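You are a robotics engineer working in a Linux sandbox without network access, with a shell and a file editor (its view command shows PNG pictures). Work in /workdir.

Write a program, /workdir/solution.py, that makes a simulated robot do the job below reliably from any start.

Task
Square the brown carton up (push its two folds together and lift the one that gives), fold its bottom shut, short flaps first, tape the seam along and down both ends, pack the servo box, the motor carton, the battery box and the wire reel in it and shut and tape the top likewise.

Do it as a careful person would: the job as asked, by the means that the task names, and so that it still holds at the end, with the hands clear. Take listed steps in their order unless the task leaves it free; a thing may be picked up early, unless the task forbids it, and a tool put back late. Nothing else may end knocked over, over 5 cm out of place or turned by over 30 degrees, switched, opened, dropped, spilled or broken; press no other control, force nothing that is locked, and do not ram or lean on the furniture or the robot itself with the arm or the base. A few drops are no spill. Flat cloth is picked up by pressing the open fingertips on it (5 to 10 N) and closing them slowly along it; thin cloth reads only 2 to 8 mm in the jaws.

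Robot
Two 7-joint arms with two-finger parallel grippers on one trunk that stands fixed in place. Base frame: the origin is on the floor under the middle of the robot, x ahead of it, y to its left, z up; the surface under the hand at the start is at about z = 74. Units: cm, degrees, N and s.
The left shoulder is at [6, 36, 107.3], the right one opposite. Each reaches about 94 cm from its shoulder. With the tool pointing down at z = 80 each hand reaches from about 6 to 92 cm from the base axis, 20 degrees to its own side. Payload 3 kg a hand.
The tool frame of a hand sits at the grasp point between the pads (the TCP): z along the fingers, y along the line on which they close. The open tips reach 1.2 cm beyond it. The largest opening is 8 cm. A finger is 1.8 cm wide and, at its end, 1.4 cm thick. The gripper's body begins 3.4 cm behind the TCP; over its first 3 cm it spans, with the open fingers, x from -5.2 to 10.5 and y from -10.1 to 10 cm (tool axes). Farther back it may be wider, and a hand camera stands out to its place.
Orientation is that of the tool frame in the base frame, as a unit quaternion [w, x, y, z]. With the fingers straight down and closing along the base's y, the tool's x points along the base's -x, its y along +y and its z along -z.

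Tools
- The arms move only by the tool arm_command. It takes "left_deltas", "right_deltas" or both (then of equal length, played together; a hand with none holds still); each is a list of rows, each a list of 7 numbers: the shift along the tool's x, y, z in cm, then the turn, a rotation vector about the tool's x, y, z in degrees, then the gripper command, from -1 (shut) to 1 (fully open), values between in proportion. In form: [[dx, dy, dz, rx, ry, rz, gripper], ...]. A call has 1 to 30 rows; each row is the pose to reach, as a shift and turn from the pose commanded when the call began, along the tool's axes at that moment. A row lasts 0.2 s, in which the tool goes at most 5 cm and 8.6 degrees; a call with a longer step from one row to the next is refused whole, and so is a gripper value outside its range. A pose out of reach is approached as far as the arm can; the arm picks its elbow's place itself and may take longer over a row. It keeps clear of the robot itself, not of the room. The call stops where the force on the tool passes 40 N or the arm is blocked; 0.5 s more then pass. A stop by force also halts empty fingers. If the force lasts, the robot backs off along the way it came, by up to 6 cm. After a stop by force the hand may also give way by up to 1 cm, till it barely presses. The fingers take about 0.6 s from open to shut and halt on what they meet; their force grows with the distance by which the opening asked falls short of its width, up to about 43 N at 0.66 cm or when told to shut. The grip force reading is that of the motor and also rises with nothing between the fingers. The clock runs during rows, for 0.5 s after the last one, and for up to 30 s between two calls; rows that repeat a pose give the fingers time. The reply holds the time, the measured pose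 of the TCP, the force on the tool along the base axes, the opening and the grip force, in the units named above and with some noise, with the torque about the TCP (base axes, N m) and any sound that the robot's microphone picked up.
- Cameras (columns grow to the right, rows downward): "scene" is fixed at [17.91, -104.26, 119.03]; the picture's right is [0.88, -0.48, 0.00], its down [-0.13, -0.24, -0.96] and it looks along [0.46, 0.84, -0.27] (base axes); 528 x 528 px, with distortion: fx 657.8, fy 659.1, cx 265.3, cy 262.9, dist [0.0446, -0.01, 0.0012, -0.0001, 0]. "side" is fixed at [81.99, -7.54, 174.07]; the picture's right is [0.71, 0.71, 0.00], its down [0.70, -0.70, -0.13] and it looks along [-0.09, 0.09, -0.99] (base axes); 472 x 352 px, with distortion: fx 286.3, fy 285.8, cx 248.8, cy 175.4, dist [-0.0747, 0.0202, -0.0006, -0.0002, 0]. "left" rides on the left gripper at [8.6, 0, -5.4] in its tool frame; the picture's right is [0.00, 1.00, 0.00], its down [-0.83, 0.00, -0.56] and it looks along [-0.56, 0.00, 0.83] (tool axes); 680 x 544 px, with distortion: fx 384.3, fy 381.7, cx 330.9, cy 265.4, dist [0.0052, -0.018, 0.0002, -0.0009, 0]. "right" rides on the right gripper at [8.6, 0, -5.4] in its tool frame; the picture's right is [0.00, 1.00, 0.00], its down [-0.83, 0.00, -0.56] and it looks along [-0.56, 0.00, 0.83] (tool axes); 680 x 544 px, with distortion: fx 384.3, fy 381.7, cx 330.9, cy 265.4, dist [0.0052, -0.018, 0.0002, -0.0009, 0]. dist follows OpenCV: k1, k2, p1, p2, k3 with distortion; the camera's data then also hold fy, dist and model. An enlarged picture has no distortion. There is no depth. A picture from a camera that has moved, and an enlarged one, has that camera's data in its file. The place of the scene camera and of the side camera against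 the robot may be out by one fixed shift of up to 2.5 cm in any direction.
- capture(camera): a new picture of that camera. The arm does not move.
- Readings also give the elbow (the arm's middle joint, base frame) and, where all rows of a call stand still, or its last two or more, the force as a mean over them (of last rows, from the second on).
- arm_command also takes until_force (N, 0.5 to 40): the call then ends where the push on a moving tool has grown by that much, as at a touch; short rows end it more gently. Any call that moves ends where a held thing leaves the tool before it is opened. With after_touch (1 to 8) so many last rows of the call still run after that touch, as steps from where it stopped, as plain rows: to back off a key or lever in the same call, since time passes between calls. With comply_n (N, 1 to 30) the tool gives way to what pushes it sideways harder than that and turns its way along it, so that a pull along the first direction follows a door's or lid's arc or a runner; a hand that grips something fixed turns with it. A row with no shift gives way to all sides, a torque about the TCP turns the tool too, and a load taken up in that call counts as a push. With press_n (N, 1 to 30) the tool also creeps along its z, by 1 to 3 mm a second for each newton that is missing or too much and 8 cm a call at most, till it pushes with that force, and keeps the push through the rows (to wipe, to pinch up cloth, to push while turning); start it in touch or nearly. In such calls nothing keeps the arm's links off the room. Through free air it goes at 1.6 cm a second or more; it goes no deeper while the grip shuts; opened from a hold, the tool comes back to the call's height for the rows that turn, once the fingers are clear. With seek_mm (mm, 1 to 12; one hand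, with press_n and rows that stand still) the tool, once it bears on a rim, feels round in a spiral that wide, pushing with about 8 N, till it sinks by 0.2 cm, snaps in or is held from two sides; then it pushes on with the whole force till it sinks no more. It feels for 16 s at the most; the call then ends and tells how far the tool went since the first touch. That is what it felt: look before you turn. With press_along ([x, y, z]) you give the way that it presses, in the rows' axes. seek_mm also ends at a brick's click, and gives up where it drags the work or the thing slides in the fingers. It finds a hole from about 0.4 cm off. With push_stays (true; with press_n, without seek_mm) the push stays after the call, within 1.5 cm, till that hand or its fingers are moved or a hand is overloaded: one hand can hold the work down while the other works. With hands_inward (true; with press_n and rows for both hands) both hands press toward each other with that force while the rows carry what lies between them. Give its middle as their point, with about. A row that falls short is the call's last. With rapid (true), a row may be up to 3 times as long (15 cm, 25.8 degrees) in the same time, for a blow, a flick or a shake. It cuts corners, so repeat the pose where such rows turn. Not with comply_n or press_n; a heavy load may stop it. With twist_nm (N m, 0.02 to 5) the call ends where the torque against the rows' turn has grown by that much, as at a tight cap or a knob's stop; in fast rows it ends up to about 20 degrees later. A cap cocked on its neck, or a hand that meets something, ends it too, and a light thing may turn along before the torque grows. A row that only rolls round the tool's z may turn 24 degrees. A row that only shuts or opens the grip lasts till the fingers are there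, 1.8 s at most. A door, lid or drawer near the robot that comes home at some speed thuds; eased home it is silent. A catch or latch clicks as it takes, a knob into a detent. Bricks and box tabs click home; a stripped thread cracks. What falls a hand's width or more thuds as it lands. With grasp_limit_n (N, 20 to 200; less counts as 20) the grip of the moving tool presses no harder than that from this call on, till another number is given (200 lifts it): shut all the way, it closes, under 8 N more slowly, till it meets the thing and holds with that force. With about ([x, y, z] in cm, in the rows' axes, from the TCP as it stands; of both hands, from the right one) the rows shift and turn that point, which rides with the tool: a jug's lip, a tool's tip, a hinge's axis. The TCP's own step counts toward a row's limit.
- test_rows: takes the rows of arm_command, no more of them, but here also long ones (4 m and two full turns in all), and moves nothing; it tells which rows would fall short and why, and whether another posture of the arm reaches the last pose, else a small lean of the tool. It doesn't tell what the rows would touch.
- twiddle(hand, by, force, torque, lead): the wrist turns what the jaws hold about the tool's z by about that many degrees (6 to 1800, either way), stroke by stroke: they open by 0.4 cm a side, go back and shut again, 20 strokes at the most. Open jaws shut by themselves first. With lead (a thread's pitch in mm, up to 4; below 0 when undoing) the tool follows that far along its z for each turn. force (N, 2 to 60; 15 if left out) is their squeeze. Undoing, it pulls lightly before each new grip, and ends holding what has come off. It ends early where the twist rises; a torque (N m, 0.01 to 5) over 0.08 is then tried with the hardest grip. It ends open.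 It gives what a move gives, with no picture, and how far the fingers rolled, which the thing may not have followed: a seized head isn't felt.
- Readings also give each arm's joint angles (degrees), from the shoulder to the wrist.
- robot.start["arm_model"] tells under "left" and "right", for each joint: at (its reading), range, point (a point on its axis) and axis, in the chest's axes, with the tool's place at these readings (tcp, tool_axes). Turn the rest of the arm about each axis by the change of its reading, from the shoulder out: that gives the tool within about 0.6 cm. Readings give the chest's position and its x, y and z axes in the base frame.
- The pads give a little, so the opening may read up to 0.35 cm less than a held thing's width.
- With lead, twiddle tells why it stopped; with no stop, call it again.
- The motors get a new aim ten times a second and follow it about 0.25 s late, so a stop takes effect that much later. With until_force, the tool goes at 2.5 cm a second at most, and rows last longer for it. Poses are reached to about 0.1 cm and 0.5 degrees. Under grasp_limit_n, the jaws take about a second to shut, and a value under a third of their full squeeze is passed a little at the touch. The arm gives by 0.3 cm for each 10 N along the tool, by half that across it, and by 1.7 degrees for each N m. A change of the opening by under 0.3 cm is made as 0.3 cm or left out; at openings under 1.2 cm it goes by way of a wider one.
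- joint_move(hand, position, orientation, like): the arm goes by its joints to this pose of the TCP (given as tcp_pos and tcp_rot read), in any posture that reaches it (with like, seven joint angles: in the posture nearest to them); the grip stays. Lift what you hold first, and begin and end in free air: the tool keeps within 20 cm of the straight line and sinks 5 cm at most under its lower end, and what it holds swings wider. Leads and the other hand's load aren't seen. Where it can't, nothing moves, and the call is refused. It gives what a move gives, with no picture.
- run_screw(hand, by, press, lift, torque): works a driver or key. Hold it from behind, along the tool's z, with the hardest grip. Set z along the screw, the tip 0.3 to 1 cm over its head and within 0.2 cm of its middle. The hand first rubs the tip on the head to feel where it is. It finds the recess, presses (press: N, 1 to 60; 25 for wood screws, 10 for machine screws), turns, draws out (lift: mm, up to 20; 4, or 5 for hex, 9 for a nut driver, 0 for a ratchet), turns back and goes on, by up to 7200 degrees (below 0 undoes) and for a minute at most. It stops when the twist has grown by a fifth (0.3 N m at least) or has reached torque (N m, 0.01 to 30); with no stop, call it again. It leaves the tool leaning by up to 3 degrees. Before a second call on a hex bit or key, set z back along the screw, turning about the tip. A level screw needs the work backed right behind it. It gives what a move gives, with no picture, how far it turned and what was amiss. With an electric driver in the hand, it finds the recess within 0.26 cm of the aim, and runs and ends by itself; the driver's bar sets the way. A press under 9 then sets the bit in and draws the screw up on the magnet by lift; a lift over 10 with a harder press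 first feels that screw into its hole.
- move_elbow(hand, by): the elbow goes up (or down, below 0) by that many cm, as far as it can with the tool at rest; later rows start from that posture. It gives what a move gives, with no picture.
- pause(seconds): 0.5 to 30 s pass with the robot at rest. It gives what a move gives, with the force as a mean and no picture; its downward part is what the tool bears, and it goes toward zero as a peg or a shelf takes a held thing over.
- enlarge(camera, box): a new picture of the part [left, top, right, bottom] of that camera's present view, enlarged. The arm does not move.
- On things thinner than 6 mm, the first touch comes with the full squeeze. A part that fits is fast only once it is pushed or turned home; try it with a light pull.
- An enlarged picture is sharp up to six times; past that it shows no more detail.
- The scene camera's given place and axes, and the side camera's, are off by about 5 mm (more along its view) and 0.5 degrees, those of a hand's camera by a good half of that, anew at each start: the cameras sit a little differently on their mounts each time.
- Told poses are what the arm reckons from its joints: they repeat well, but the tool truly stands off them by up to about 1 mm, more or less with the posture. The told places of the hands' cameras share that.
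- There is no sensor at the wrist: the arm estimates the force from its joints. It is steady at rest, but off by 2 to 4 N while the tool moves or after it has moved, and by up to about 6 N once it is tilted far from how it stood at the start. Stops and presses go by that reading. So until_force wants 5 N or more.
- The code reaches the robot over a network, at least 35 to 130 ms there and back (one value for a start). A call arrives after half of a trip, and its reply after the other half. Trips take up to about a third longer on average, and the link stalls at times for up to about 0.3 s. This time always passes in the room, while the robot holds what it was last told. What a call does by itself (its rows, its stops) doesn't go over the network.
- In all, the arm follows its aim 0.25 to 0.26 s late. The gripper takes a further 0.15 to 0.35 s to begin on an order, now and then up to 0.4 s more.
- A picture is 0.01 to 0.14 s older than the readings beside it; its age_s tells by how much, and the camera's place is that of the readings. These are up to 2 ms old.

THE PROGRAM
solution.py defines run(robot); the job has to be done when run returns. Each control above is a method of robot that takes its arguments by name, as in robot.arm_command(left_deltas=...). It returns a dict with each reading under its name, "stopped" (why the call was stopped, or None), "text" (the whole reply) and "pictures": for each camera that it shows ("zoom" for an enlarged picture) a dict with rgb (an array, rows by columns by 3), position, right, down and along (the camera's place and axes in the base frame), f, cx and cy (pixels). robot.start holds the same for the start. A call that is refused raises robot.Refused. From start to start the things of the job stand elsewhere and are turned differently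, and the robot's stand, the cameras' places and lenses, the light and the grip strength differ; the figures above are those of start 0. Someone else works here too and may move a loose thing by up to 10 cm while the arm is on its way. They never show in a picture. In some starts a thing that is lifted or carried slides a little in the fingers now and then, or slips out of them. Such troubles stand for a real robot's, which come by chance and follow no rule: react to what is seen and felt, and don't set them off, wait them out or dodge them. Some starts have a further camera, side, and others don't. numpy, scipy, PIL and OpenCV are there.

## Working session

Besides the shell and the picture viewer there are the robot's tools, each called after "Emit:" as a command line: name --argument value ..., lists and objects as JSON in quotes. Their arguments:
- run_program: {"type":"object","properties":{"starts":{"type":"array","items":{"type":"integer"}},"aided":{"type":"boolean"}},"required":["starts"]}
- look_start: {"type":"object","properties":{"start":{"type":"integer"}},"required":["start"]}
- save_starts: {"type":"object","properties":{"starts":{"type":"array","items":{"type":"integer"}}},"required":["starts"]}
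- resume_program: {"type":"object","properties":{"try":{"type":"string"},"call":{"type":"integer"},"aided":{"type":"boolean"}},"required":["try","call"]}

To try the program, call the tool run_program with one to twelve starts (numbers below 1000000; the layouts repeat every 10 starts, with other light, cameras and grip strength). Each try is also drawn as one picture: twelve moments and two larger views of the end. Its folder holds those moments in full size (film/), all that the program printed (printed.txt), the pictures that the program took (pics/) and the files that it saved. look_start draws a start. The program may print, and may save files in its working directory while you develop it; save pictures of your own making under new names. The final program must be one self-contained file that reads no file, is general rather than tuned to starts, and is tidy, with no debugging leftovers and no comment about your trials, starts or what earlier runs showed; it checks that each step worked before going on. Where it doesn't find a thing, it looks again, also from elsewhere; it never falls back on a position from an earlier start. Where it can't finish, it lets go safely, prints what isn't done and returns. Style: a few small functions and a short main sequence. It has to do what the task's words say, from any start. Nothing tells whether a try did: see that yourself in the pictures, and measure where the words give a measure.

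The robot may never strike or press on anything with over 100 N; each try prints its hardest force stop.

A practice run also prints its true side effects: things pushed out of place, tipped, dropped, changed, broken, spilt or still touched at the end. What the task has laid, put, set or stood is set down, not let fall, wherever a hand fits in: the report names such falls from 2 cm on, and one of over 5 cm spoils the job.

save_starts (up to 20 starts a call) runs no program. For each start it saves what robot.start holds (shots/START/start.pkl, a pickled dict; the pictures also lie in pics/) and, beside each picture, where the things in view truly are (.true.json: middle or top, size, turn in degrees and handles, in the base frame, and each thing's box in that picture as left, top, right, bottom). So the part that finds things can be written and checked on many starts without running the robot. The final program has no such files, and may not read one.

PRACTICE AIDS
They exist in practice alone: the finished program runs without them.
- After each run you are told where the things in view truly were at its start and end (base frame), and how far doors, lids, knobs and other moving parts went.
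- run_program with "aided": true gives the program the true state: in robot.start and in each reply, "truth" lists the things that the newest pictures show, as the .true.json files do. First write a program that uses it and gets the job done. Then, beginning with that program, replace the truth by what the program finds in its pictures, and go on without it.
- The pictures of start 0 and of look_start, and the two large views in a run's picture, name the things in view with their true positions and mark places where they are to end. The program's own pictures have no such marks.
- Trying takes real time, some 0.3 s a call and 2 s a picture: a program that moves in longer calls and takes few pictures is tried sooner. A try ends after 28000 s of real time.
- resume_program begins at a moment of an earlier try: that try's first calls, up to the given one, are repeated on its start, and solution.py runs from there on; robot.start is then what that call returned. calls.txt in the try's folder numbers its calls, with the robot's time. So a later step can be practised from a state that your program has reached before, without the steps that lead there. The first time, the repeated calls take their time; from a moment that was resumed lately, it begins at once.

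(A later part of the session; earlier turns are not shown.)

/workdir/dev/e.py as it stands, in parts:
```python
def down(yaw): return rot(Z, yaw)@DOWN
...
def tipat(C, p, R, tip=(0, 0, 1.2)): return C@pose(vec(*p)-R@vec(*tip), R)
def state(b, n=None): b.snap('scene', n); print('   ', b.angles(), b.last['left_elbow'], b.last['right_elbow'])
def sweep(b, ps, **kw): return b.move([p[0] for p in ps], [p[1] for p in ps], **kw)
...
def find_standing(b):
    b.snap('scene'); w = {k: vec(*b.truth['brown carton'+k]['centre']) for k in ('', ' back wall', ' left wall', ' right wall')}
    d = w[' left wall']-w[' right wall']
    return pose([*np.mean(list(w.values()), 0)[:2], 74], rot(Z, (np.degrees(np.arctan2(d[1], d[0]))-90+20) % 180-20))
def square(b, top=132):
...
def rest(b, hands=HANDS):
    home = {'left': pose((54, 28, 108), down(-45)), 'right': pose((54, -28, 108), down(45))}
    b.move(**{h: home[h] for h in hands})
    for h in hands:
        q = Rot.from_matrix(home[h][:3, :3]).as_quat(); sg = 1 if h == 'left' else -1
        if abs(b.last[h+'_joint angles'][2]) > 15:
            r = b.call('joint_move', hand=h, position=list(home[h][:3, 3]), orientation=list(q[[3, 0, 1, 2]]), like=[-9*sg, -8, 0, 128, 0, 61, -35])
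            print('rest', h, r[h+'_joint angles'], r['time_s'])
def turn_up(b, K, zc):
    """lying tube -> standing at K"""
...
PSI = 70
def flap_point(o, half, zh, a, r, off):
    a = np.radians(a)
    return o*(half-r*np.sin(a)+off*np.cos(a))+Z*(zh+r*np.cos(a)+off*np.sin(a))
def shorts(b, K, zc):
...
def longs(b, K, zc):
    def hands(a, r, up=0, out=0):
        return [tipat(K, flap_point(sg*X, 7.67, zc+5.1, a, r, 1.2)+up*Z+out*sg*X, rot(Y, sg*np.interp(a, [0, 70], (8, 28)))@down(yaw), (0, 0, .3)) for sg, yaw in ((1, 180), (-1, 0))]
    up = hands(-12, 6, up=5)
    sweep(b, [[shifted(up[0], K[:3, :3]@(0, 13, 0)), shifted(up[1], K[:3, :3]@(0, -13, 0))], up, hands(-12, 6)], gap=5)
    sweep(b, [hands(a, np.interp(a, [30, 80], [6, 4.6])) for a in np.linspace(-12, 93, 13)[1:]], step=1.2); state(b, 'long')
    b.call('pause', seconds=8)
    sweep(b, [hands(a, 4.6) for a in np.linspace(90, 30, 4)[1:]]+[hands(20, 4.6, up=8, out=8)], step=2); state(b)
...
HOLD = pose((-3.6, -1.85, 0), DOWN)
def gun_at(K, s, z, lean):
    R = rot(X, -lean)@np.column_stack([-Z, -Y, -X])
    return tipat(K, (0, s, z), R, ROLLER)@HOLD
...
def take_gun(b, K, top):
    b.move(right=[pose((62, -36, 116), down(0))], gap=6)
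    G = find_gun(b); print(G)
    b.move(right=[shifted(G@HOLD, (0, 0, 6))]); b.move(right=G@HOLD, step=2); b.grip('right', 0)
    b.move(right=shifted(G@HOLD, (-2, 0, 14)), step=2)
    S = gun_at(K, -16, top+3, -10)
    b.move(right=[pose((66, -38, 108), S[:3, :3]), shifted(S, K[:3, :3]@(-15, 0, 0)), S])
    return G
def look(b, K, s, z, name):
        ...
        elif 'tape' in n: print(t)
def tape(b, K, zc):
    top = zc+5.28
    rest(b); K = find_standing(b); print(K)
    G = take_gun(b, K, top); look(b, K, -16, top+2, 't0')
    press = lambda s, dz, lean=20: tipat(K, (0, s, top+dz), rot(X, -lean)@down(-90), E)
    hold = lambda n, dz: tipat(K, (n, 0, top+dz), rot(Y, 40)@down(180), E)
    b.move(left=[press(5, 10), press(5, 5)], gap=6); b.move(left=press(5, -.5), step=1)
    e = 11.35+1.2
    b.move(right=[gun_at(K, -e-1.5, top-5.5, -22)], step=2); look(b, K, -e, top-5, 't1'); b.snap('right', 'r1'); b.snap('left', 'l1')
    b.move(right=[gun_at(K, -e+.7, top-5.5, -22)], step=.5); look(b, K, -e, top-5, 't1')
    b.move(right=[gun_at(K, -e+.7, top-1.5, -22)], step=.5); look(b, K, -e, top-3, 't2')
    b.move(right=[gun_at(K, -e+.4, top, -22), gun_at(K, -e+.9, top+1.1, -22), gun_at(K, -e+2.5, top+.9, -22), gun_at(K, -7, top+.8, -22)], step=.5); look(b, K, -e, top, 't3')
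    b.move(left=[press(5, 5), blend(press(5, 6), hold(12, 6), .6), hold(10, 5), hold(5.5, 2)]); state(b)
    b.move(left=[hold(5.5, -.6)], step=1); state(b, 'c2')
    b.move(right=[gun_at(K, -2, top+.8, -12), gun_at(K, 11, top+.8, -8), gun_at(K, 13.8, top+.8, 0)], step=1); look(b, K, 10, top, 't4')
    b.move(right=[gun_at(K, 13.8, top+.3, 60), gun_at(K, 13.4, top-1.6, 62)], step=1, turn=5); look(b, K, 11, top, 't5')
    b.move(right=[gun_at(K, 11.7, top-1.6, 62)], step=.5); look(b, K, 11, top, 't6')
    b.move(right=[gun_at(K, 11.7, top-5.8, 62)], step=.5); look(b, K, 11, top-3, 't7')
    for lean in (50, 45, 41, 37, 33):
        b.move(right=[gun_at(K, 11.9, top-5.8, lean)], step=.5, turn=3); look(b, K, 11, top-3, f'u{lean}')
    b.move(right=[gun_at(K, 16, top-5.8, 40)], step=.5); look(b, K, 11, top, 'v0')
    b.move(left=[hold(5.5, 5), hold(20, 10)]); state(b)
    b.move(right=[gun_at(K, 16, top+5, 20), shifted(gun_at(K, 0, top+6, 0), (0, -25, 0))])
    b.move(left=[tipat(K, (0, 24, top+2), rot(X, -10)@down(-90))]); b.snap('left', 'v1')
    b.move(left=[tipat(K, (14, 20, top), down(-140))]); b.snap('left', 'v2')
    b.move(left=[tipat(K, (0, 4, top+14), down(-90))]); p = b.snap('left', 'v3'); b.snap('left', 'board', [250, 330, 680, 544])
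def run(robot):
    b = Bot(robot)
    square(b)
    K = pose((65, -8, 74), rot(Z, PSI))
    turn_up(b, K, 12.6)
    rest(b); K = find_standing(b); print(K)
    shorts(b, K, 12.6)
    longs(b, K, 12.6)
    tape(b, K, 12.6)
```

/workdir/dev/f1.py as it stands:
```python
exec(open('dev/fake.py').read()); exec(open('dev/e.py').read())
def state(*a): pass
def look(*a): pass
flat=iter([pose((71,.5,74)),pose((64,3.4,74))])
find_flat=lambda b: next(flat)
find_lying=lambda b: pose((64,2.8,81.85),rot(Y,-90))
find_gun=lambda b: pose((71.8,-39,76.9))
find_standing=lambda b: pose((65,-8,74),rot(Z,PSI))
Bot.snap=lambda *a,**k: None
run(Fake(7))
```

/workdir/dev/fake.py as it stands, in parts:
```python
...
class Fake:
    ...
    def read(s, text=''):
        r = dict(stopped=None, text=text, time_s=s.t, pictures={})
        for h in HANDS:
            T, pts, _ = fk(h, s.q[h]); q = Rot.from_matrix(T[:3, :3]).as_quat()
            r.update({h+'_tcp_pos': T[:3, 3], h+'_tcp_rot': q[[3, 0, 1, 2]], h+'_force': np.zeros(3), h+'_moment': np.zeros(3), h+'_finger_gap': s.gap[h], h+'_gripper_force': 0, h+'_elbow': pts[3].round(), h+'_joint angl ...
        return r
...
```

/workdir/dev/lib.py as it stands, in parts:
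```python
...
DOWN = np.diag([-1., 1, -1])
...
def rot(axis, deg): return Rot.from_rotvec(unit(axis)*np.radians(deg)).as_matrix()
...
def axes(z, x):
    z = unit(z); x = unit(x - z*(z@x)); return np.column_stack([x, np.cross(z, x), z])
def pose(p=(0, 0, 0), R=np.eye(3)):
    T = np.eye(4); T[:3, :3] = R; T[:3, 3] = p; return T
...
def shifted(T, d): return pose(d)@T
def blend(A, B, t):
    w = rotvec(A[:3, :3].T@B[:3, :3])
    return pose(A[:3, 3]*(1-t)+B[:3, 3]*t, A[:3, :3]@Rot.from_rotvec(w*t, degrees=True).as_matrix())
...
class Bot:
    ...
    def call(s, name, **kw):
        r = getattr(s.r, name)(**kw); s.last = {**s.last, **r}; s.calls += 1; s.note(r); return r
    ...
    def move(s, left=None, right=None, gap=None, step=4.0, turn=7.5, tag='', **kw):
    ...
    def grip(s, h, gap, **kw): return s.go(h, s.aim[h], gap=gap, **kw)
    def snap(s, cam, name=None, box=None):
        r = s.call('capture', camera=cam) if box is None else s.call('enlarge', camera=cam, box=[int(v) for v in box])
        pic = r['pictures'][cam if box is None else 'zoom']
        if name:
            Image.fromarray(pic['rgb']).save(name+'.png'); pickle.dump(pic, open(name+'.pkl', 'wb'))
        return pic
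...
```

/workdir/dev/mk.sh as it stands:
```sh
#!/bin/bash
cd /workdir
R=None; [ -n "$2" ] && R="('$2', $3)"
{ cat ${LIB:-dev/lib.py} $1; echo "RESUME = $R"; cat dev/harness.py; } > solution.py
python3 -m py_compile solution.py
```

```bash
cd /workdir; python3 - <<'EOF'
s=open('/workdir/dev/e.py').read()
i=s.index("def tape(b, K, zc):")
s=s[:i]+'''def tape(b, K, zc):
    top = zc+5.28
    rest(b); K = find_standing(b); print(K)
    G = take_gun(b, K, top)
    press = lambda s, dz, lean=20: tipat(K, (0, s, top+dz), rot(X, -lean)@down(-90), E)
    hold = lambda n, dz: tipat(K, (n, 0, top+dz), rot(Y, 40)@down(180), E)
    run = lambda *way, **kw: b.move(right=[gun_at(K, s, top+z, l) for s, z, l in way], **kw)
    b.move(left=[press(5, 10), press(5, 5)], gap=6); b.move(left=press(5, -.5), step=1)
    run((-14, -5, -22), step=2)
    run((-11.85, -5, -22), step=.5); look(b, K, -12, top-5, f't1_{zc}')
    run((-11.85, -1.5, -22), step=.5)
    run((-12.15, 0, -22), (-11.65, 1.1, -22), (-10, .9, -22), (-7, .8, -22), step=.5)
    b.move(left=[press(5, 5), blend(press(5, 6), hold(12, 6), .6), hold(10, 5), hold(5.5, 2)]); state(b)
    b.move(left=[hold(5.5, -.6)], step=1)
    run((-2, .8, -12), (11, .8, -8), (13.8, .8, 0), step=1)
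    run((13.8, .3, 60), (13.4, -1.6, 62), step=1, turn=5)
    run((11.7, -1.6, 62), (11.7, -5.5, 62), step=.5); look(b, K, 11, top-3, f't7_{zc}')
    run((11.9, -5.5, 38), step=.5, turn=3); look(b, K, 11, top-3, f't8_{zc}')
    run((16, -5, 40), step=1)
    b.move(left=[hold(5.5, 5), hold(20, 10)]); state(b)
    S = gun_at(K, 16, top+3, 10)
    b.move(right=[S, shifted(S, (0, -22, 0)), pose((62, -38, 108), gun_at(K, 0, 0, 0)[:3, :3]), shifted(G@HOLD, (-2, 0, 14)), shifted(G@HOLD, (0, 0, 2))])
    b.move(right=shifted(G@HOLD, (0, 0, .1)), step=.5); b.grip('right', 6); b.move(right=shifted(G@HOLD, (0, 0, 15)))
    rest(b)
def flip(b):
    K = find_standing(b)
    def hands(turn, z, tilt, n):
        C = K@pose((0, 0, z), rot(X, turn)); out = []
        for sg in (1, -1):
            e = .9*np.sign(tilt)
            out.append(tipat(C, (sg*n, 0, -e), axes(-sg*X, -Z)@rot(Y, -tilt), (e, 0, 1.2)))
        return out
    sweep(b, [hands(0, 26, -60, 20), hands(0, 12.6, -28, 11)], gap=8); state(b, 'f0')
    sweep(b, [hands(0, 12.6, -28, 7.3)], step=.5); state(b, 'f1')
    sweep(b, [hands(0, 19, -28, 7.3)], step=1.5)
    sweep(b, [hands(SPIN*a, 19, -28+58*a/180, 7.3) for a in np.linspace(0, 90, 13)[1:]]); state(b, 'f2')
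    sweep(b, [hands(SPIN*a, 19, -28+58*a/180, 7.3) for a in np.linspace(90, 180, 13)[1:]]); state(b, 'f3')
    sweep(b, [hands(SPIN*180, 7, 30, 7.3)], step=1.5); sweep(b, [hands(SPIN*180, 5.3, 30, 7.3)], step=.5); state(b, 'f4')
    sweep(b, [hands(SPIN*180, 5.5, 30, 10)], step=1)
    sweep(b, [hands(SPIN*180, 24, 60, 18)])
    rest(b); state(b, 'f5')
SPIN = 1
def splay(b, K, zc):
    def hands(a, r, up=0):
        return [tipat(K, flap_point(sg*X, 7.67, zc+5.1, a, r, -1.2)+up*Z, rot(Y, sg*np.interp(-a, [0, 90], (12, -5)))@down(yaw), (0, 0, .3)) for sg, yaw in ((1, 180), (-1, 0))]
    sweep(b, [hands(8, 6.3, up=8), hands(8, 6.3)], gap=5, step=2); state(b, 's0')
    sweep(b, [hands(a, np.interp(-a, [20, 80], [6.3, 5.5])) for a in np.linspace(8, -108, 14)[1:]], step=1.2); state(b, 's1')
    b.call('pause', seconds=5)
    sweep(b, [hands(a, 5.5) for a in np.linspace(-108, -40, 4)[1:]]+[hands(-40, 5.5, up=10)], step=2); state(b, 's2')
    rest(b)
ITEMS = {'servo box': 3.4, 'battery box': 3.2, 'motor carton': 3., 'wire reel': 3.2}
def pack(b, K):
    for i, (name, h) in enumerate(ITEMS.items()):
        t = b.truth[name]; side = (1, -1)[i % 2]; floor = .35+3.3*(i//2)
        yaw = (t['yaw']+260) % 180-260 if name != 'wire reel' else -160
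        P = tipat(pose((*t['centre'][:2], 74.4), rot(Z, yaw)), (0, 0, h-.6), DOWN@rot(Y, -20), (0, 0, 0))
        b.move(left=[shifted(P, (0, 0, 14)), shifted(P, (0, 0, 5))], gap=7.5); b.move(left=P, step=1.5); b.grip('left', 0, grasp_limit_n=20)
        b.move(left=shifted(P, (0, 0, 12)))
        Q = tipat(K, (3.7*side, 0, floor+h-.6+1.1), down(90+90*side)@rot(Y, -33), (0, 0, 0))
        back = -Q[:3, 2]*8+Z*12
        b.move(left=[pose((60, 22, 104), blend(P, Q, .6)[:3, :3]), shifted(Q, back), shifted(Q, -Q[:3, 2]*4+Z*4)]); state(b, f'p{i}a')
        b.move(left=Q, step=1); state(b, f'p{i}b'); b.grip('left', 7)
        b.move(left=[shifted(Q, -Q[:3, 2]*4+Z*4), shifted(Q, back)]); b.snap('left', f'p{i}c')
        b.move(left=pose((60, 22, 104), Q[:3, :3]))
def run(robot):
    b = Bot(robot)
    square(b)
    K = pose((64.3, -8, 74), rot(Z, PSI))
    turn_up(b, K, 12.6)
    rest(b); K = find_standing(b); print(K)
    shorts(b, K, 12.6)
    longs(b, K, 12.6)
    tape(b, K, 12.6)
    flip(b)
    K = find_standing(b); print(K)
    splay(b, K, 5.28)
    K = find_standing(b); print(K)
    pack(b, K)
'''
open('/workdir/dev/e.py','w').write(s)
f=open('/workdir/dev/f1.py').read().replace("run(Fake(7))","""import json,glob
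T={}
for f in glob.glob('/workdir/shots/7/pics/*.true.json'):
    d=json.load(open(f)); T.update({t['name']:t for t in (d if isinstance(d,list) else d['things'])})
Bot.note=lambda s,r: s.truth.update(T)
run(Fake(7))""")
open('/workdir/dev/f1.py','w').write(f)
EOF
python3 dev/f1.py | cut -c1-220 | tail -n +68
```

```text
#59  R[68.2 -40.8 77] F[0 0 0] g0.0 rq[-5 40 1 109 -1 31 -4] e[33 -38 126] 
#60  R[68.2 -40.8 77] F[0 0 0] g6.0 rq[-5 40 1 109 -1 31 -4] e[33 -38 126] 
#61  R[68.2 -40.8 91.9] F[0 0 0] g6.0 rq[-5 23 1 110 0 46 -4] e[26 -38 133] 
#62  L[54 28 108] F[0 0 0] g6.0 R[54 -28 108] F[0 0 0] g6.0 lq[-64 -30 66 128 29 68 -58] e[7 21 136] rq[0 -11 9 129 2 61 -37] e[8 -35 140] 
rest left [0 -11 9 129 2 61 -37] 180.50000000000003
#64  L[69.3 3.7 87.3] F[0 0 0] g8.0 R[60.7 -19.7 87.3] F[0 0 0] g8.0 lq[-6 54 27 82 44 65 -123] e[36 35 120] rq[3 23 2 129 97 53 -148] e[26 -35 133] 
#65  L[68 0.3 87.3] F[0 0 0] g8.0 R[62 -16.3 87.3] F[0 0 0] g8.0 lq[-3 54 28 83 46 62 -122] e[36 34 120] rq[5 25 4 125 99 50 -146] e[26 -34 133] 
#66  L[68 0.3 93.7] F[0 0 0] g8.0 R[62 -16.3 93.7] F[0 0 0] g8.0 lq[-5 47 30 85 46 65 -118] e[34 34 123] rq[5 16 4 128 95 50 -139] e[23 -34 135] 
#67  L[67.9 0 93] F[0 0 0] g8.0 R[62.1 -16 93] F[0 0 0] g8.0 lq[-6 58 28 80 66 81 -40] e[37 36 118] rq[-5 26 8 128 109 77 -67] e[27 -37 132] 
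#68  L[68 0.3 93.7] F[0 0 0] g8.0 R[62 -16.3 93.7] F[0 0 0] g8.0 lq[7 44 14 85 55 69 59] e[33 31 125] rq[-3 16 13 128 92 46 43] e[23 -35 135] 
#69  L[68 0.3 81.7] F[0 0 0] g8.0 R[62 -16.3 81.7] F[0 0 0] g8.0 lq[8 57 14 80 56 65 52] e[36 30 118] rq[-2 33 13 122 99 45 28] e[30 -35 130] 
#70  L[68 0.3 80] F[0 0 0] g8.0 R[62 -16.3 80] F[0 0 0] g8.0 lq[8 59 14 78 55 64 51] e[37 30 117] rq[-2 35 13 121 100 45 26] e[31 -35 128] 
#71  L[68.9 2.8 80.2] F[0 0 0] g8.0 R[61.1 -18.8 80.2] F[0 0 0] g8.0 lq[6 59 13 78 55 67 51] e[37 31 117] rq[-4 34 11 124 98 47 26] e[30 -36 129] 
#72  L[71.6 10.2 99.5] F[0 0 0] g8.0 R[58.4 -26.2 99.5] F[0 0 0] g8.0 lq[14 34 0 83 32 70 71] e[30 30 129] rq[1 -1 5 135 44 41 83] e[14 -35 139] 
#73  L[54 28 108] F[0 0 0] g8.0 R[54 -28 108] F[0 0 0] g8.0 lq[9 -11 1 129 0 61 -36] e[8 36 140] rq[4 -11 5 129 1 61 -36] e[8 -35 140] 
[[0.34 -0.94 0 65]
 [0.94 0.34 0 -8]
 [0 0 1 74]
 [0 0 0 1]]
#74  L[66.9 -2.7 90.7] F[0 0 0] g5.0 R[63.1 -13.3 90.7] F[0 0 0] g5.0 lq[20 40 13 86 4 53 -83] e[30 25 126] rq[10 21 10 119 10 33 -58] e[24 -31 134] 
#75  L[69.5 4.4 84.1] F[0 0 0] g5.0 R[60.5 -20.4 84.1] F[0 0 0] g5.0 lq[25 45 3 87 -9 50 -77] e[31 24 124] rq[15 25 2 121 -8 37 -47] e[26 -30 133] 
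#77  L[68.5 1.7 99.7] F[0 0 0] g5.0 R[61.5 -17.7 99.7] F[0 0 0] g5.0 lq[21 33 9 83 -1 64 -81] e[28 26 129] rq[11 10 7 119 3 49 -54] e[19 -33 137] 
#78  L[54 28 108] F[0 0 0] g5.0 R[54 -28 108] F[0 0 0] g5.0 lq[12 -11 -2 129 0 61 -35] e[8 36 140] rq[7 -11 3 129 1 61 -36] e[8 -35 140] 
[[0.34 -0.94 0 65]
 [0.94 0.34 0 -8]
 [0 0 1 74]
 [0 0 0 1]]
#79  L[66.9 36.7 82.2] F[0 0 0] g7.5 lq[-1 35 -4 107 29 49 -130] e[31 37 129] 
#80  L[66.9 36.7 77.2] F[0 0 0] g7.5 lq[-1 41 -3 106 31 44 -132] e[33 37 126] 
#81  L[66.9 36.7 77.2] F[0 0 0] g0.0 lq[-1 41 -3 106 31 45 -132] e[33 37 126] 
#82  L[66.9 36.7 89.2] F[0 0 0] g0.0 lq[0 27 -5 108 26 55 -126] e[28 37 132] 
#83  L[67 -2.5 85.6] F[0 0 0] g0.0 lq[19 46 9 86 35 51 -108] e[32 26 124] 
#84  L[66.3 -4.5 78.2] F[0 0 0] g0.0 lq[21 54 10 83 36 46 -110] e[34 24 119] 
#85  L[66.3 -4.5 78.3] F[0 0 0] g7.0 lq[21 54 10 83 36 46 -110] e[34 24 119] 
#86  L[67.8 -0.4 97] F[0 0 0] g7.0 lq[17 35 8 86 33 61 -103] e[29 27 128] 
#87  L[60 22 104] F[0 0 0] g7.0 lq[4 8 1 114 34 71 -120] e[19 35 137] 
#88  L[77.1 33.4 82] F[0 0 0] g7.5 lq[0 52 -3 75 23 63 -127] e[36 36 120] 
#89  L[77.1 33.4 77] F[0 0 0] g7.5 lq[0 58 -2 73 23 60 -128] e[37 36 117] 
#90  L[77.1 33.4 77] F[0 0 0] g0.0 lq[0 58 -2 73 23 60 -128] e[37 36 117] 
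#91  L[77.1 33.4 89] F[0 0 0] g0.0 lq[0 46 -3 76 22 69 -125] e[34 36 123] 
#92  L[62.9 -13.5 85.5] F[0 0 0] g0.0 off 0.1,24 lq[40 76 29 31 -56 96 -209] e[28 12 108] LIMIT[24 42 25 70 -37 98 -209] MISS7.2 STRAIGHT 
#93  L[63.7 -11.5 78.1] F[0 0 0] g0.0 off 0.0,19 lq[30 85 53 37 -81 95 -209] e[30 14 105] LIMIT[38 77 34 33 -60 96 -209] MISS4.6 STRAIGHT 
#94  L[63.7 -11.5 78.1] F[0 0 0] g7.0 off 0.0,19 lq[30 85 54 37 -82 96 -209] e[30 14 105] LIMIT[30 85 54 37 -82 96 -209] MISS3.7 STRAIGHT 
LOST? lq[39 72 47 27 -71 108 -209] e[27 11 111] LIMIT[31 83 56 35 -83 99 -209] MISS6.9 STRAIGHT

#95  L[61.3 -14.4 96.6] F[0 0 0] g7.0 off 1.5,27 lq[39 72 47 27 -71 108 -209] e[27 11 111] LIMIT[31 83 56 35 -83 99 -209] MISS6.9 STRAIGHT 
LOST? lq[-16 61 77 68 -88 105 -209] e[36 36 121] LIMIT[36 71 48 29 -72 108 -209] MISS13.4

#96  L[76.5 16.7 105.5] F[0 0 0] g7.0 off 17.4,36 lq[-16 61 77 68 -88 105 -209] e[36 36 121] LIMIT[36 71 48 29 -72 108 -209] MISS13.4 
LOST? lq[-8 94 130 22 -164 127 -209] e[38 34 110] LIMIT[-14 63 75 63 -90 107 -209] MISS26.2 STRAIGHT

#97  L[77.5 46.9 93.1] F[0 0 0] g7.5 off 13.8,27 lq[-8 94 130 22 -164 127 -209] e[38 34 110] LIMIT[-14 63 75 63 -90 107 -209] MISS26.2 STRAIGHT 
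LOST? lq[-15 99 141 25 -164 136 -209] e[38 39 109] LIMIT[-12 96 129 31 -164 131 -209] MISS22.8 STRAIGHT

#98  L[72.5 52.4 89.6] F[0 0 0] g7.5 off 15.0,21 lq[-15 99 141 25 -164 136 -209] e[38 39 109] LIMIT[-12 96 129 31 -164 131 -209] MISS22.8 STRAIGHT 
#99  L[72.5 52.3 89.7] F[0 0 0] g0.0 lq[-15 99 142 25 -164 136 -209] e[38 40 109] LIMIT[-15 99 142 25 -164 136 -209] MISS21.6 STRAIGHT 
LOST? lq[-45 99 109 62 -99 136 -209] e[34 53 105] LIMIT[-18 99 135 27 -150 136 -209] MISS19.8 ELBOW53

#100  L[67.7 49.9 88.7] F[0 0 0] g0.0 off 5.4,32 lq[-45 99 109 62 -99 136 -209] e[34 53 105] LIMIT[-18 99 135 27 -150 136 -209] MISS19.8 ELBOW53 
LOST? lq[-44 99 94 112 -55 70 -63] e[34 52 103] LIMIT[-47 99 102 64 -87 134 -209] MISS2.7 ELBOW60

#101  L[52.9 -0.2 96.4] F[0 0 0] g0.0 off 16.3,22 lq[-44 99 94 112 -55 70 -63] e[34 52 103] LIMIT[-47 99 102 64 -87 134 -209] MISS2.7 ELBOW60 
#102  L[66.3 -4.5 81.1] F[0 0 0] g0.0 lq[-23 97 82 82 -67 62 -60] e[38 41 103] LIMIT[-43 98 93 111 -56 69 -63] ELBOW51 
#103  L[66.3 -4.5 81.1] F[0 0 0] g7.0 lq[-23 97 82 82 -67 62 -60] e[38 41 103] LIMIT[-23 97 82 82 -67 62 -60] 
#104  L[67.8 -0.4 99.9] F[0 0 0] g7.0 lq[-28 85 94 83 -58 76 -57] e[38 43 111] LIMIT[-25 94 84 83 -66 65 -59] 
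#105  L[60 22 104] F[0 0 0] g7.0 lq[-65 87 103 112 -53 85 -61] e[27 61 111] ELBOW61 
LOST? lq[-8 75 5 31 0 93 -165] e[38 40 107] LIMIT[-7 83 11 8 -6 108 -165] MISS3.8 ELBOW60 STRAIGHT

#106  L[79.1 41.8 82] F[0 0 0] g7.5 off 1.0,0 lq[-8 75 5 31 0 93 -165] e[38 40 107] LIMIT[-7 83 11 8 -6 108 -165] MISS3.8 ELBOW60 STRAIGHT 
LOST? lq[-8 73 5 43 0 84 -166] e[38 40 109] LIMIT[-6 93 5 6 0 106 -165] MISS8.0 STRAIGHT

#107  L[78.1 41.8 77.3] F[0 0 0] g7.5 off 2.1,0 lq[-8 73 5 43 0 84 -166] e[38 40 109] LIMIT[-6 93 5 6 0 106 -165] MISS8.0 STRAIGHT 
LOST? lq[-6 95 5 11 0 106 -166] e[37 38 96] LIMIT[-6 95 5 11 0 106 -166] MISS12.9 STRAIGHT

#108  L[72.4 40.3 71.6] F[0 0 0] g0.0 off 8.2,13 lq[-6 95 5 11 0 106 -166] e[37 38 96] LIMIT[-6 95 5 11 0 106 -166] MISS12.9 STRAIGHT 
LOST? lq[-10 54 7 52 0 81 -165] e[36 40 119] LIMIT[-7 89 5 6 0 102 -165] MISS4.7

#109  L[81.4 43.1 94.8] F[0 0 0] g0.0 off 6.1,12 lq[-10 54 7 52 0 81 -165] e[36 40 119] LIMIT[-7 89 5 6 0 102 -165] MISS4.7 
LOST? lq[49 74 -7 26 -22 94 -209] e[28 12 108] LIMIT[7 21 16 93 -24 88 -209] MISS10.3 STRAIGHT

#110  L[65.3 -12 89.7] F[0 0 0] g0.0 off 2.9,34 lq[49 74 -7 26 -22 94 -209] e[28 12 108] LIMIT[7 21 16 93 -24 88 -209] MISS10.3 STRAIGHT 
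LOST? lq[27 73 43 50 -69 93 -209] e[32 16 111] LIMIT[49 75 -9 27 -21 93 -209] MISS10.1

#111  L[63.3 -10.5 82.3] F[0 0 0] g0.0 off 1.4,16 lq[27 73 43 50 -69 93 -209] e[32 16 111] LIMIT[49 75 -9 27 -21 93 -209] MISS10.1 
#112  L[63.2 -10.5 82.2] F[0 0 0] g7.0 lq[25 74 48 50 -73 94 -209] e[32 17 110] LIMIT[25 74 48 50 -73 94 -209] MISS9.9 
LOST? lq[44 68 22 29 -48 104 -209] e[27 11 112] LIMIT[27 76 51 45 -76 98 -209] MISS21.9 STRAIGHT

#113  L[61.3 -14.4 96.9] F[0 0 0] g7.0 off 3.5,29 lq[44 68 22 29 -48 104 -209] e[27 11 112] LIMIT[27 76 51 45 -76 98 -209] MISS21.9 STRAIGHT 
LOST? lq[39 70 -26 29 -6 92 -209] e[33 18 111] LIMIT[47 66 5 30 -33 101 -209] MISS52.6 STRAIGHT

#114  L[76.2 4.2 94.6] F[0 0 0] g7.0 off 25.8,51 lq[39 70 -26 29 -6 92 -209] e[33 18 111] LIMIT[47 66 5 30 -33 101 -209] MISS52.6 STRAIGHT 
```

```bash
cd /workdir; python3 - <<'EOF'
s=open('/workdir/dev/e.py').read()
s=s.replace("DOWN@rot(Y, -20), (0, 0, 0))","DOWN@rot(Y, 20), (0, 0, 0))").replace("down(90+90*side)@rot(Y, -33)","down(90+90*side)@rot(Y, 33)")
s=s.replace("pose((60, 22, 104), blend(P, Q, .6)[:3, :3])","pose((60, 20, 102), down(-60))").replace("b.move(left=pose((60, 22, 104), Q[:3, :3]))","b.move(left=pose((60, 20, 102), down(-60)))")
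s=s.replace("yaw = (t['yaw']+260) % 180-260 if","yaw = (t['yaw']+210) % 180-210 if")
open('/workdir/dev/e.py','w').write(s)
EOF
python3 dev/f1.py | cut -c1-220 | tail -n +95
```

```text
#79  L[66.9 36.7 82.2] F[0 0 0] g7.5 lq[9 32 -7 115 -30 33 -76] e[29 33 130] 
#80  L[66.9 36.7 77.2] F[0 0 0] g7.5 lq[10 38 -8 113 -32 29 -73] e[32 33 127] 
#81  L[66.9 36.7 77.2] F[0 0 0] g0.0 lq[10 38 -8 113 -32 29 -73] e[32 33 127] 
#82  L[66.9 36.7 89.2] F[0 0 0] g0.0 lq[8 23 -6 116 -28 40 -80] e[26 34 133] 
#83  L[65.5 -6.6 85.6] F[0 0 0] g0.0 lq[40 58 6 61 -36 78 -54] e[29 16 117] 
#84  L[66.3 -4.5 78.3] F[0 0 0] g0.0 lq[38 63 5 62 -37 72 -52] e[31 16 114] 
#85  L[66.3 -4.5 78.3] F[0 0 0] g7.0 lq[38 63 5 62 -37 72 -52] e[31 16 114] 
#86  L[64.8 -8.6 97] F[0 0 0] g7.0 lq[42 53 6 53 -34 90 -59] e[28 15 120] 
#87  L[60 20 102] F[0 0 0] g7.0 lq[14 6 3 119 0 55 -43] e[17 33 138] 
#88  L[77.1 33.4 82] F[0 0 0] g7.5 lq[7 45 -3 91 -27 40 -87] e[34 33 124] 
#89  L[77.1 33.4 77] F[0 0 0] g7.5 lq[8 51 -3 89 -28 37 -86] e[36 33 121] 
#90  L[77.1 33.4 77] F[0 0 0] g0.0 lq[8 51 -3 89 -28 37 -86] e[36 33 121] 
#91  L[77.1 33.4 89] F[0 0 0] g0.0 lq[7 38 -2 93 -26 46 -90] e[32 33 127] 
#92  L[64.5 -9.4 85.4] F[0 0 0] g0.0 lq[30 47 3 83 40 50 75] e[31 21 123] 
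#93  L[63.7 -11.5 78] F[0 0 0] g0.0 lq[31 57 5 78 42 45 73] e[32 20 118] 
#94  L[63.7 -11.5 78.1] F[0 0 0] g7.0 lq[31 57 5 78 42 45 73] e[32 20 118] 
#95  L[65.2 -7.4 96.8] F[0 0 0] g7.0 lq[29 37 2 84 38 59 80] e[28 24 128] 
#96  L[60 20 102] F[0 0 0] g7.0 lq[14 6 3 119 0 55 -43] e[17 33 138] 
#97  L[69.9 45 81.8] F[0 0 0] g7.5 lq[-36 38 25 117 -13 12 -207] e[29 48 128] LIMIT[-27 23 19 121 5 21 -209] ELBOW48 
#98  L[69.9 45 76.8] F[0 0 0] g7.5 lq[-32 44 22 115 -15 8 -206] e[31 48 125] LIMIT[-35 39 24 117 -14 11 -207] ELBOW48 J6=8 
#99  L[69.9 45 76.8] F[0 0 0] g0.0 lq[-32 44 22 115 -15 8 -206] e[31 48 125] LIMIT[-32 44 22 115 -15 8 -206] ELBOW48 J6=8 
#100  L[69.9 45 88.8] F[0 0 0] g0.0 lq[-41 30 32 119 -10 19 -208] e[25 47 131] LIMIT[-41 30 32 119 -10 19 -208] ELBOW48 
#101  L[65.3 -7.3 92.3] F[0 0 0] g0.0 lq[35 55 16 59 -42 86 -54] e[30 17 119] 
#102  L[65.5 -6.6 88.5] F[0 0 0] g0.0 lq[34 56 15 61 -43 83 -53] e[30 17 118] 
#103  L[66.3 -4.5 81.2] F[0 0 0] g0.0 lq[33 61 14 63 -44 76 -50] e[31 17 116] 
#104  L[66.3 -4.5 81.2] F[0 0 0] g7.0 lq[33 61 14 63 -44 76 -50] e[31 17 116] 
#105  L[64.8 -8.6 99.9] F[0 0 0] g7.0 lq[38 54 16 50 -41 95 -59] e[28 16 120] 
#106  L[60 20 102] F[0 0 0] g7.0 lq[2 6 15 119 -2 55 -42] e[17 34 138] 
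#107  L[80.1 41.9 82] F[0 0 0] g7.5 lq[-16 47 12 93 -33 24 -141] e[34 42 123] 
#108  L[80.1 41.9 77] F[0 0 0] g7.5 lq[-14 53 10 90 -34 20 -139] e[36 42 120] 
#109  L[80.1 41.9 77] F[0 0 0] g0.0 lq[-14 53 10 90 -34 20 -139] e[36 42 120] 
#110  L[80.1 41.9 89] F[0 0 0] g0.0 lq[-18 40 16 95 -30 29 -144] e[32 42 126] 
#111  L[64.6 -4.3 100.3] F[0 0 0] g0.0 lq[19 34 12 84 27 65 71] e[28 27 129] 
#112  L[64.5 -9.4 88.7] F[0 0 0] g0.0 lq[23 45 12 84 32 50 80] e[31 24 124] 
#113  L[63.7 -11.5 81.3] F[0 0 0] g0.0 lq[25 53 12 81 33 44 78] e[33 22 120] 
#114  L[63.7 -11.5 81.4] F[0 0 0] g7.0 lq[25 53 12 81 33 44 78] e[33 22 120] 
#115  L[65.2 -7.4 100.1] F[0 0 0] g7.0 lq[21 35 11 83 31 60 85] e[29 26 129] 
#116  L[60 20 102] F[0 0 0] g7.0 lq[2 6 14 119 -2 55 -42] e[17 33 138] 
```

```bash
cd /workdir; python3 - <<'EOF'
s=open('/workdir/dev/e.py').read()
s=s.replace("DOWN@rot(Y, 20), (0, 0, 0))","DOWN, (0, 0, 0))").replace("Q = tipat(K, (3.7*side, 0, floor+h-.6+1.1), down(90+90*side)@rot(Y, 33), (0, 0, 0))","Q = tipat(K, (2.1*side, 0, floor+h-.6+.8), down(90+90*side)@rot(Y, 26), (0, 0, 0))")
s=s.replace("yaw = (t['yaw']+210) % 180-210 if name != 'wire reel' else -160","yaw = (t['yaw']+150) % 180-150 if name != 'wire reel' else -60")
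s=s.replace("back = -Q[:3, 2]*8+Z*12","back = -Q[:3, 2]*4+Z*14").replace("-Q[:3, 2]*4+Z*4","-Q[:3, 2]*2.5+Z*5")
open('/workdir/dev/e.py','w').write(s)
EOF
python3 dev/f1.py | cut -c1-220 | tail -n +8 | grep -E 'LIMIT|MISS|STRAI|ELB|J6'; dev/mk.sh dev/e.py
```

```text
#10  L[64 10.6 88.7] F[0 0 0] g4.0 R[64 -7.8 90.6] F[0 0 0] g4.0 lq[-41 54 59 115 43 34 55] e[32 49 123] ELBOW49 rq[3 27 20 113 43 37 75] e[27 -32 132] 
#12  L[64 14.9 80] F[0 0 0] g4.0 R[64 -8.6 89.9] F[0 0 0] g4.0 lq[-40 61 52 112 38 34 51] e[33 51 118] ELBOW51 rq[2 27 19 113 43 37 74] e[27 -32 132] 
#13  L[64 15.6 75.6] F[0 0 0] g4.0 R[64 -10 89.8] F[0 0 0] g4.0 lq[-37 63 48 110 35 31 51] e[34 49 117] ELBOW51 rq[1 27 19 114 43 37 73] e[27 -33 132] 
#14  L[64 18.1 76.6] F[0 0 0] g4.0 R[64 -12 91.3] F[0 0 0] g4.0 lq[-39 61 48 111 35 34 51] e[33 51 118] ELBOW51 rq[-1 24 19 115 43 40 72] e[26 -34 133] 
#15  L[64 20.1 99.9] F[0 0 0] g4.0 R[55 -29.9 105] F[0 0 0] g4.0 lq[-8 15 25 112 -7 55 110] e[22 35 136] ELBOW48 rq[-4 -8 11 131 2 57 51] e[10 -35 140] 
```

Emit:
run_program --starts '[7]' --aided true

```text
start 7: the program ran to its end; ended at 323 s after 165 calls; force stops 10, the hardest at 63 N; side effects: sp wire on the floor; sp cells was dropped, not set down; battery box was let fall 10 cm into its place; picture: runs/028_start7/film.png
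truly, at the start (base frame, cm): brown carton middle [71.0, 0.5, 74.2], turned -90.0 degrees; servo box middle [66.9, 36.7, 76.1], turned 76.0 degrees; brown carton inside top [66.5, 0.5, 81.8], turned -90.0 degrees; motor carton middle [69.9, 45.0, 75.9], turned 158.0 degrees; battery box middle [77.1, 33.4, 76.0], turned 67.0 degrees; wire reel middle [80.1, 41.9, 76.0], turned 72.0 degrees; brown carton back bottom flap middle [62.1, -14.5, 75.1], turned to 0.0 degrees (shut 90.0, open 0.0); brown carton front bottom flap middle [62.1, 0.5, 74.2], turned to 0.0 degrees (shut 90.0, open 0.0); brown carton left bottom flap middle [62.5, 4.0, 74.8], turned to 0.0 degrees (shut 90.0, open 0.0); brown carton right bottom flap middle [62.5, -18.0, 74.4], turned to -0.0 degrees (shut 90.0, open 0.0); brown carton back wall middle [71.0, -14.5, 75.1], turned to 178.0 degrees (shut 90.0, open 0.0); brown carton left wall middle [71.0, 4.0, 74.8], turned to 2.0 degrees (shut 90.0, open 0.0); brown carton right wall middle [71.0, -18.1, 74.4], turned to 2.0 degrees (shut 90.0, open 0.0); spares tray middle [73.5, 39.2, 74.6], turned 72.0 degrees; brown carton back top flap middle [79.9, -14.5, 75.1], turned to 0.0 degrees (shut 90.0, open 0.0); brown carton front top flap middle [79.9, 0.5, 74.2], turned to 0.0 degrees (shut 90.0, open 0.0)
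truly, at the end (base frame, cm): brown carton middle [54.1, -13.5, 86.6], turned 167.0 degrees; servo box middle [53.4, -17.7, 93.6], turned 79.0 degrees; brown carton inside top [52.4, -21.0, 91.1], turned 167.0 degrees; motor carton middle [52.8, -0.2, 76.0], turned 61.0 degrees; battery box middle [56.8, -7.2, 75.6], turned -102.0 degrees; wire reel middle [52.9, -18.5, 1.6], turned -124.0 degrees; brown carton back bottom flap middle [51.4, -24.7, 91.7], turned to 89.9 degrees (shut 90.0, open 0.0); brown carton left bottom flap middle [59.5, -22.6, 91.3], turned to 90.0 degrees (shut 90.0, open 0.0); brown carton front bottom flap middle [53.3, -17.2, 91.7], turned to 90.3 degrees (shut 90.0, open 0.0); brown carton right bottom flap middle [45.1, -19.4, 91.3], turned to 90.0 degrees (shut 90.0, open 0.0); brown carton back wall middle [50.5, -28.5, 86.6], turned to 90.7 degrees (shut 90.0, open 0.0); brown carton left wall middle [63.2, -23.5, 86.6], turned to 89.3 degrees (shut 90.0, open 0.0); brown carton right wall middle [41.4, -18.5, 86.6], turned to 89.3 degrees (shut 90.0, open 0.0); brown carton back top flap middle [50.5, -28.4, 77.8], turned to 1.6 degrees (shut 90.0, open 0.0); brown carton left top flap middle [63.2, -23.5, 78.2], turned to 0.0 degrees (shut 90.0, open 0.0); brown carton front top flap middle [54.2, -13.4, 77.8], turned to -1.3 degrees (shut 90.0, open 0.0)
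truly, parts that move: brown carton back bottom flap turns from 90 (shut) to 0 (open) degrees: 0 at the start, -2.2 to 90.3 on the way, 89.9 at the end; brown carton front bottom flap turns from 90 (shut) to 0 (open) degrees: 0 at the start, 0 to 90.4 on the way, 90.3 at the end; brown carton left bottom flap turns from 90 (shut) to 0 (open) degrees: 0 at the start, 0 to 143.7 on the way, 90 at the end; brown carton right bottom flap turns from 90 (shut) to 0 (open) degrees: -0 at the start, -0 to 150.8 on the way, 90 at the end; brown carton back wall turns from 90 (shut) to 0 (open) degrees: 178 at the start, 45 to 178 on the way, 90.7 at the end; brown carton left wall turns from 90 (shut) to 0 (open) degrees: 2 at the start, 2 to 135 on the way, 89.3 at the end; brown carton right wall turns from 90 (shut) to 0 (open) degrees: 2 at the start, 2 to 135 on the way, 89.3 at the end; brown carton back top flap turns from 90 (shut) to 0 (open) degrees: 0 at the start, -0.5 to 1.6 on the way, 1.6 at the end
easured one
#128  L[60 20 102] F[-2 -1 0] g7.0
#129  L[77.2 33.4 82.1] F[-1 0 0] g7.5
#130  L[77.2 33.4 77.1] F[-1 -1 0] g7.5
#131  L[77.2 33.4 77.1] F[0 0 1] g3.6
#132  L[77.1 33.4 89] F[0 1 -1] g3.6
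#133  L[54.6 -5.6 86.4] F[-6 2 29] g3.6 off 1.5,3
    bbf=90 btf=0 bw=91 fbf=90 ftf=-2 lbf=90 ltf=0 lw=89 rbf=90 rtf=0 rw=89 body [55.1, -10.1, 86.6] yaw 167.0 tilt 90 [25.39, 24.1, 130.7] [8.12, -35.08, 139.88]
#135  L[54.6 -6 86.3] F[0 1 -1] g3.6 off 8.5,5 stopped in row 2 (left hand): the force on the tool passed its limit at 52 N (the readings are from after the stop); the commanded pose is now the measured one
    bbf=90 btf=0 bw=91 fbf=90 ftf=-1 lbf=90 ltf=0 lw=89 rbf=90 rtf=0 rw=89 body [55.0, -10.5, 86.6] yaw 167.0 tilt 90 [25.7, 24.31, 130.6] [8.12, -35.08, 139.88]
#137  L[54.7 -5.9 86.3] F[0 2 0] g7.0
#138  L[54.5 -4.7 95.4] F[1 0 -1] g7.0
#140  L[59.8 20 102.3] F[-1 -1 1] g7.0 off 0.4,1
#141  L[69.5 45.3 82.4] F[-1 -1 1] g7.5 off 0.8,1
#142  L[69.5 45.3 77.5] F[0 -1 1] g7.5 off 0.8,1
#143  L[69.5 45.3 77.4] F[0 0 0] g3.9 off 0.8,1
#144  L[69.5 45.2 89.4] F[0 -2 -1] g3.9 off 0.8,1
#145  L[54.9 -3.4 88.1] F[0 -2 1] g3.9
    bbf=90 btf=1 bw=91 fbf=90 ftf=-1 lbf=90 ltf=0 lw=89 rbf=90 rtf=0 rw=89 body [54.8, -11.5, 86.6] yaw 166.0 tilt 90 [25.8, 20.8, 128.41] [8.09, -35.11, 139.89]
#147  L[55.2 -2.4 81.6] F[-5 2 17] g3.9 off 0.8,1 the left wrist leant on something, up to 4 N
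    bbf=90 btf=1 bw=91 fbf=90 ftf=-1 lbf=90 ltf=0 lw=89 rbf=90 rtf=0 rw=89 body [54.3, -12.9, 86.6] yaw 167.0 tilt 90 [27.59, 20.09, 125.91] [8.2, -35.1, 139.91]
#149  L[55.3 -2.4 81.5] F[-1 -2 2] g7.0 off 0.7,1
#150  L[54.8 -4.2 98.5] F[0 0 1] g7.0
#152  L[59.8 20 102.3] F[0 -1 0] g7.0 off 0.4,1
#153  L[79.8 42.3 82.6] F[-1 0 1] g7.5 off 0.8,1
#154  L[79.7 42.4 77.7] F[-1 0 2] g7.5 off 0.9,1
#155  L[79.7 42.4 77.6] F[-1 0 2] g4.9 off 0.9,1
#156  L[79.7 42.3 89.5] F[-1 -1 -2] g4.9 off 0.8,1
#157  L[54.5 -5.3 91.8] F[-2 0 -2] g4.9
#158  L[54.4 -5.4 88.3] F[-1 0 -1] g4.9
    bbf=90 btf=2 bw=91 fbf=90 ftf=-1 lbf=90 ltf=0 lw=89 rbf=90 rtf=0 rw=89 body [54.3, -12.9, 86.6] yaw 167.0 tilt 90 [24.3, 24.49, 131.7] [8.09, -35.09, 139.91]
#160  L[54.2 -6.4 81.4] F[-1 0 6] g4.9 off 0.4,1
    bbf=90 btf=2 bw=91 fbf=90 ftf=-1 lbf=90 ltf=0 lw=89 rbf=90 rtf=0 rw=89 body [54.1, -13.5, 86.7] yaw 167.0 tilt 90 [27.3, 22.51, 128.11] [8.09, -35.09, 139.91]
#162  L[54.2 -6.3 81.4] F[-1 -1 0] g7.0 off 0.4,1 heard: thud
#163  L[54.6 -4.8 98.7] F[0 0 -1] g7.0
#165  L[59.8 20 102.4] F[-2 0 0] g7.0 off 0.4,0
```

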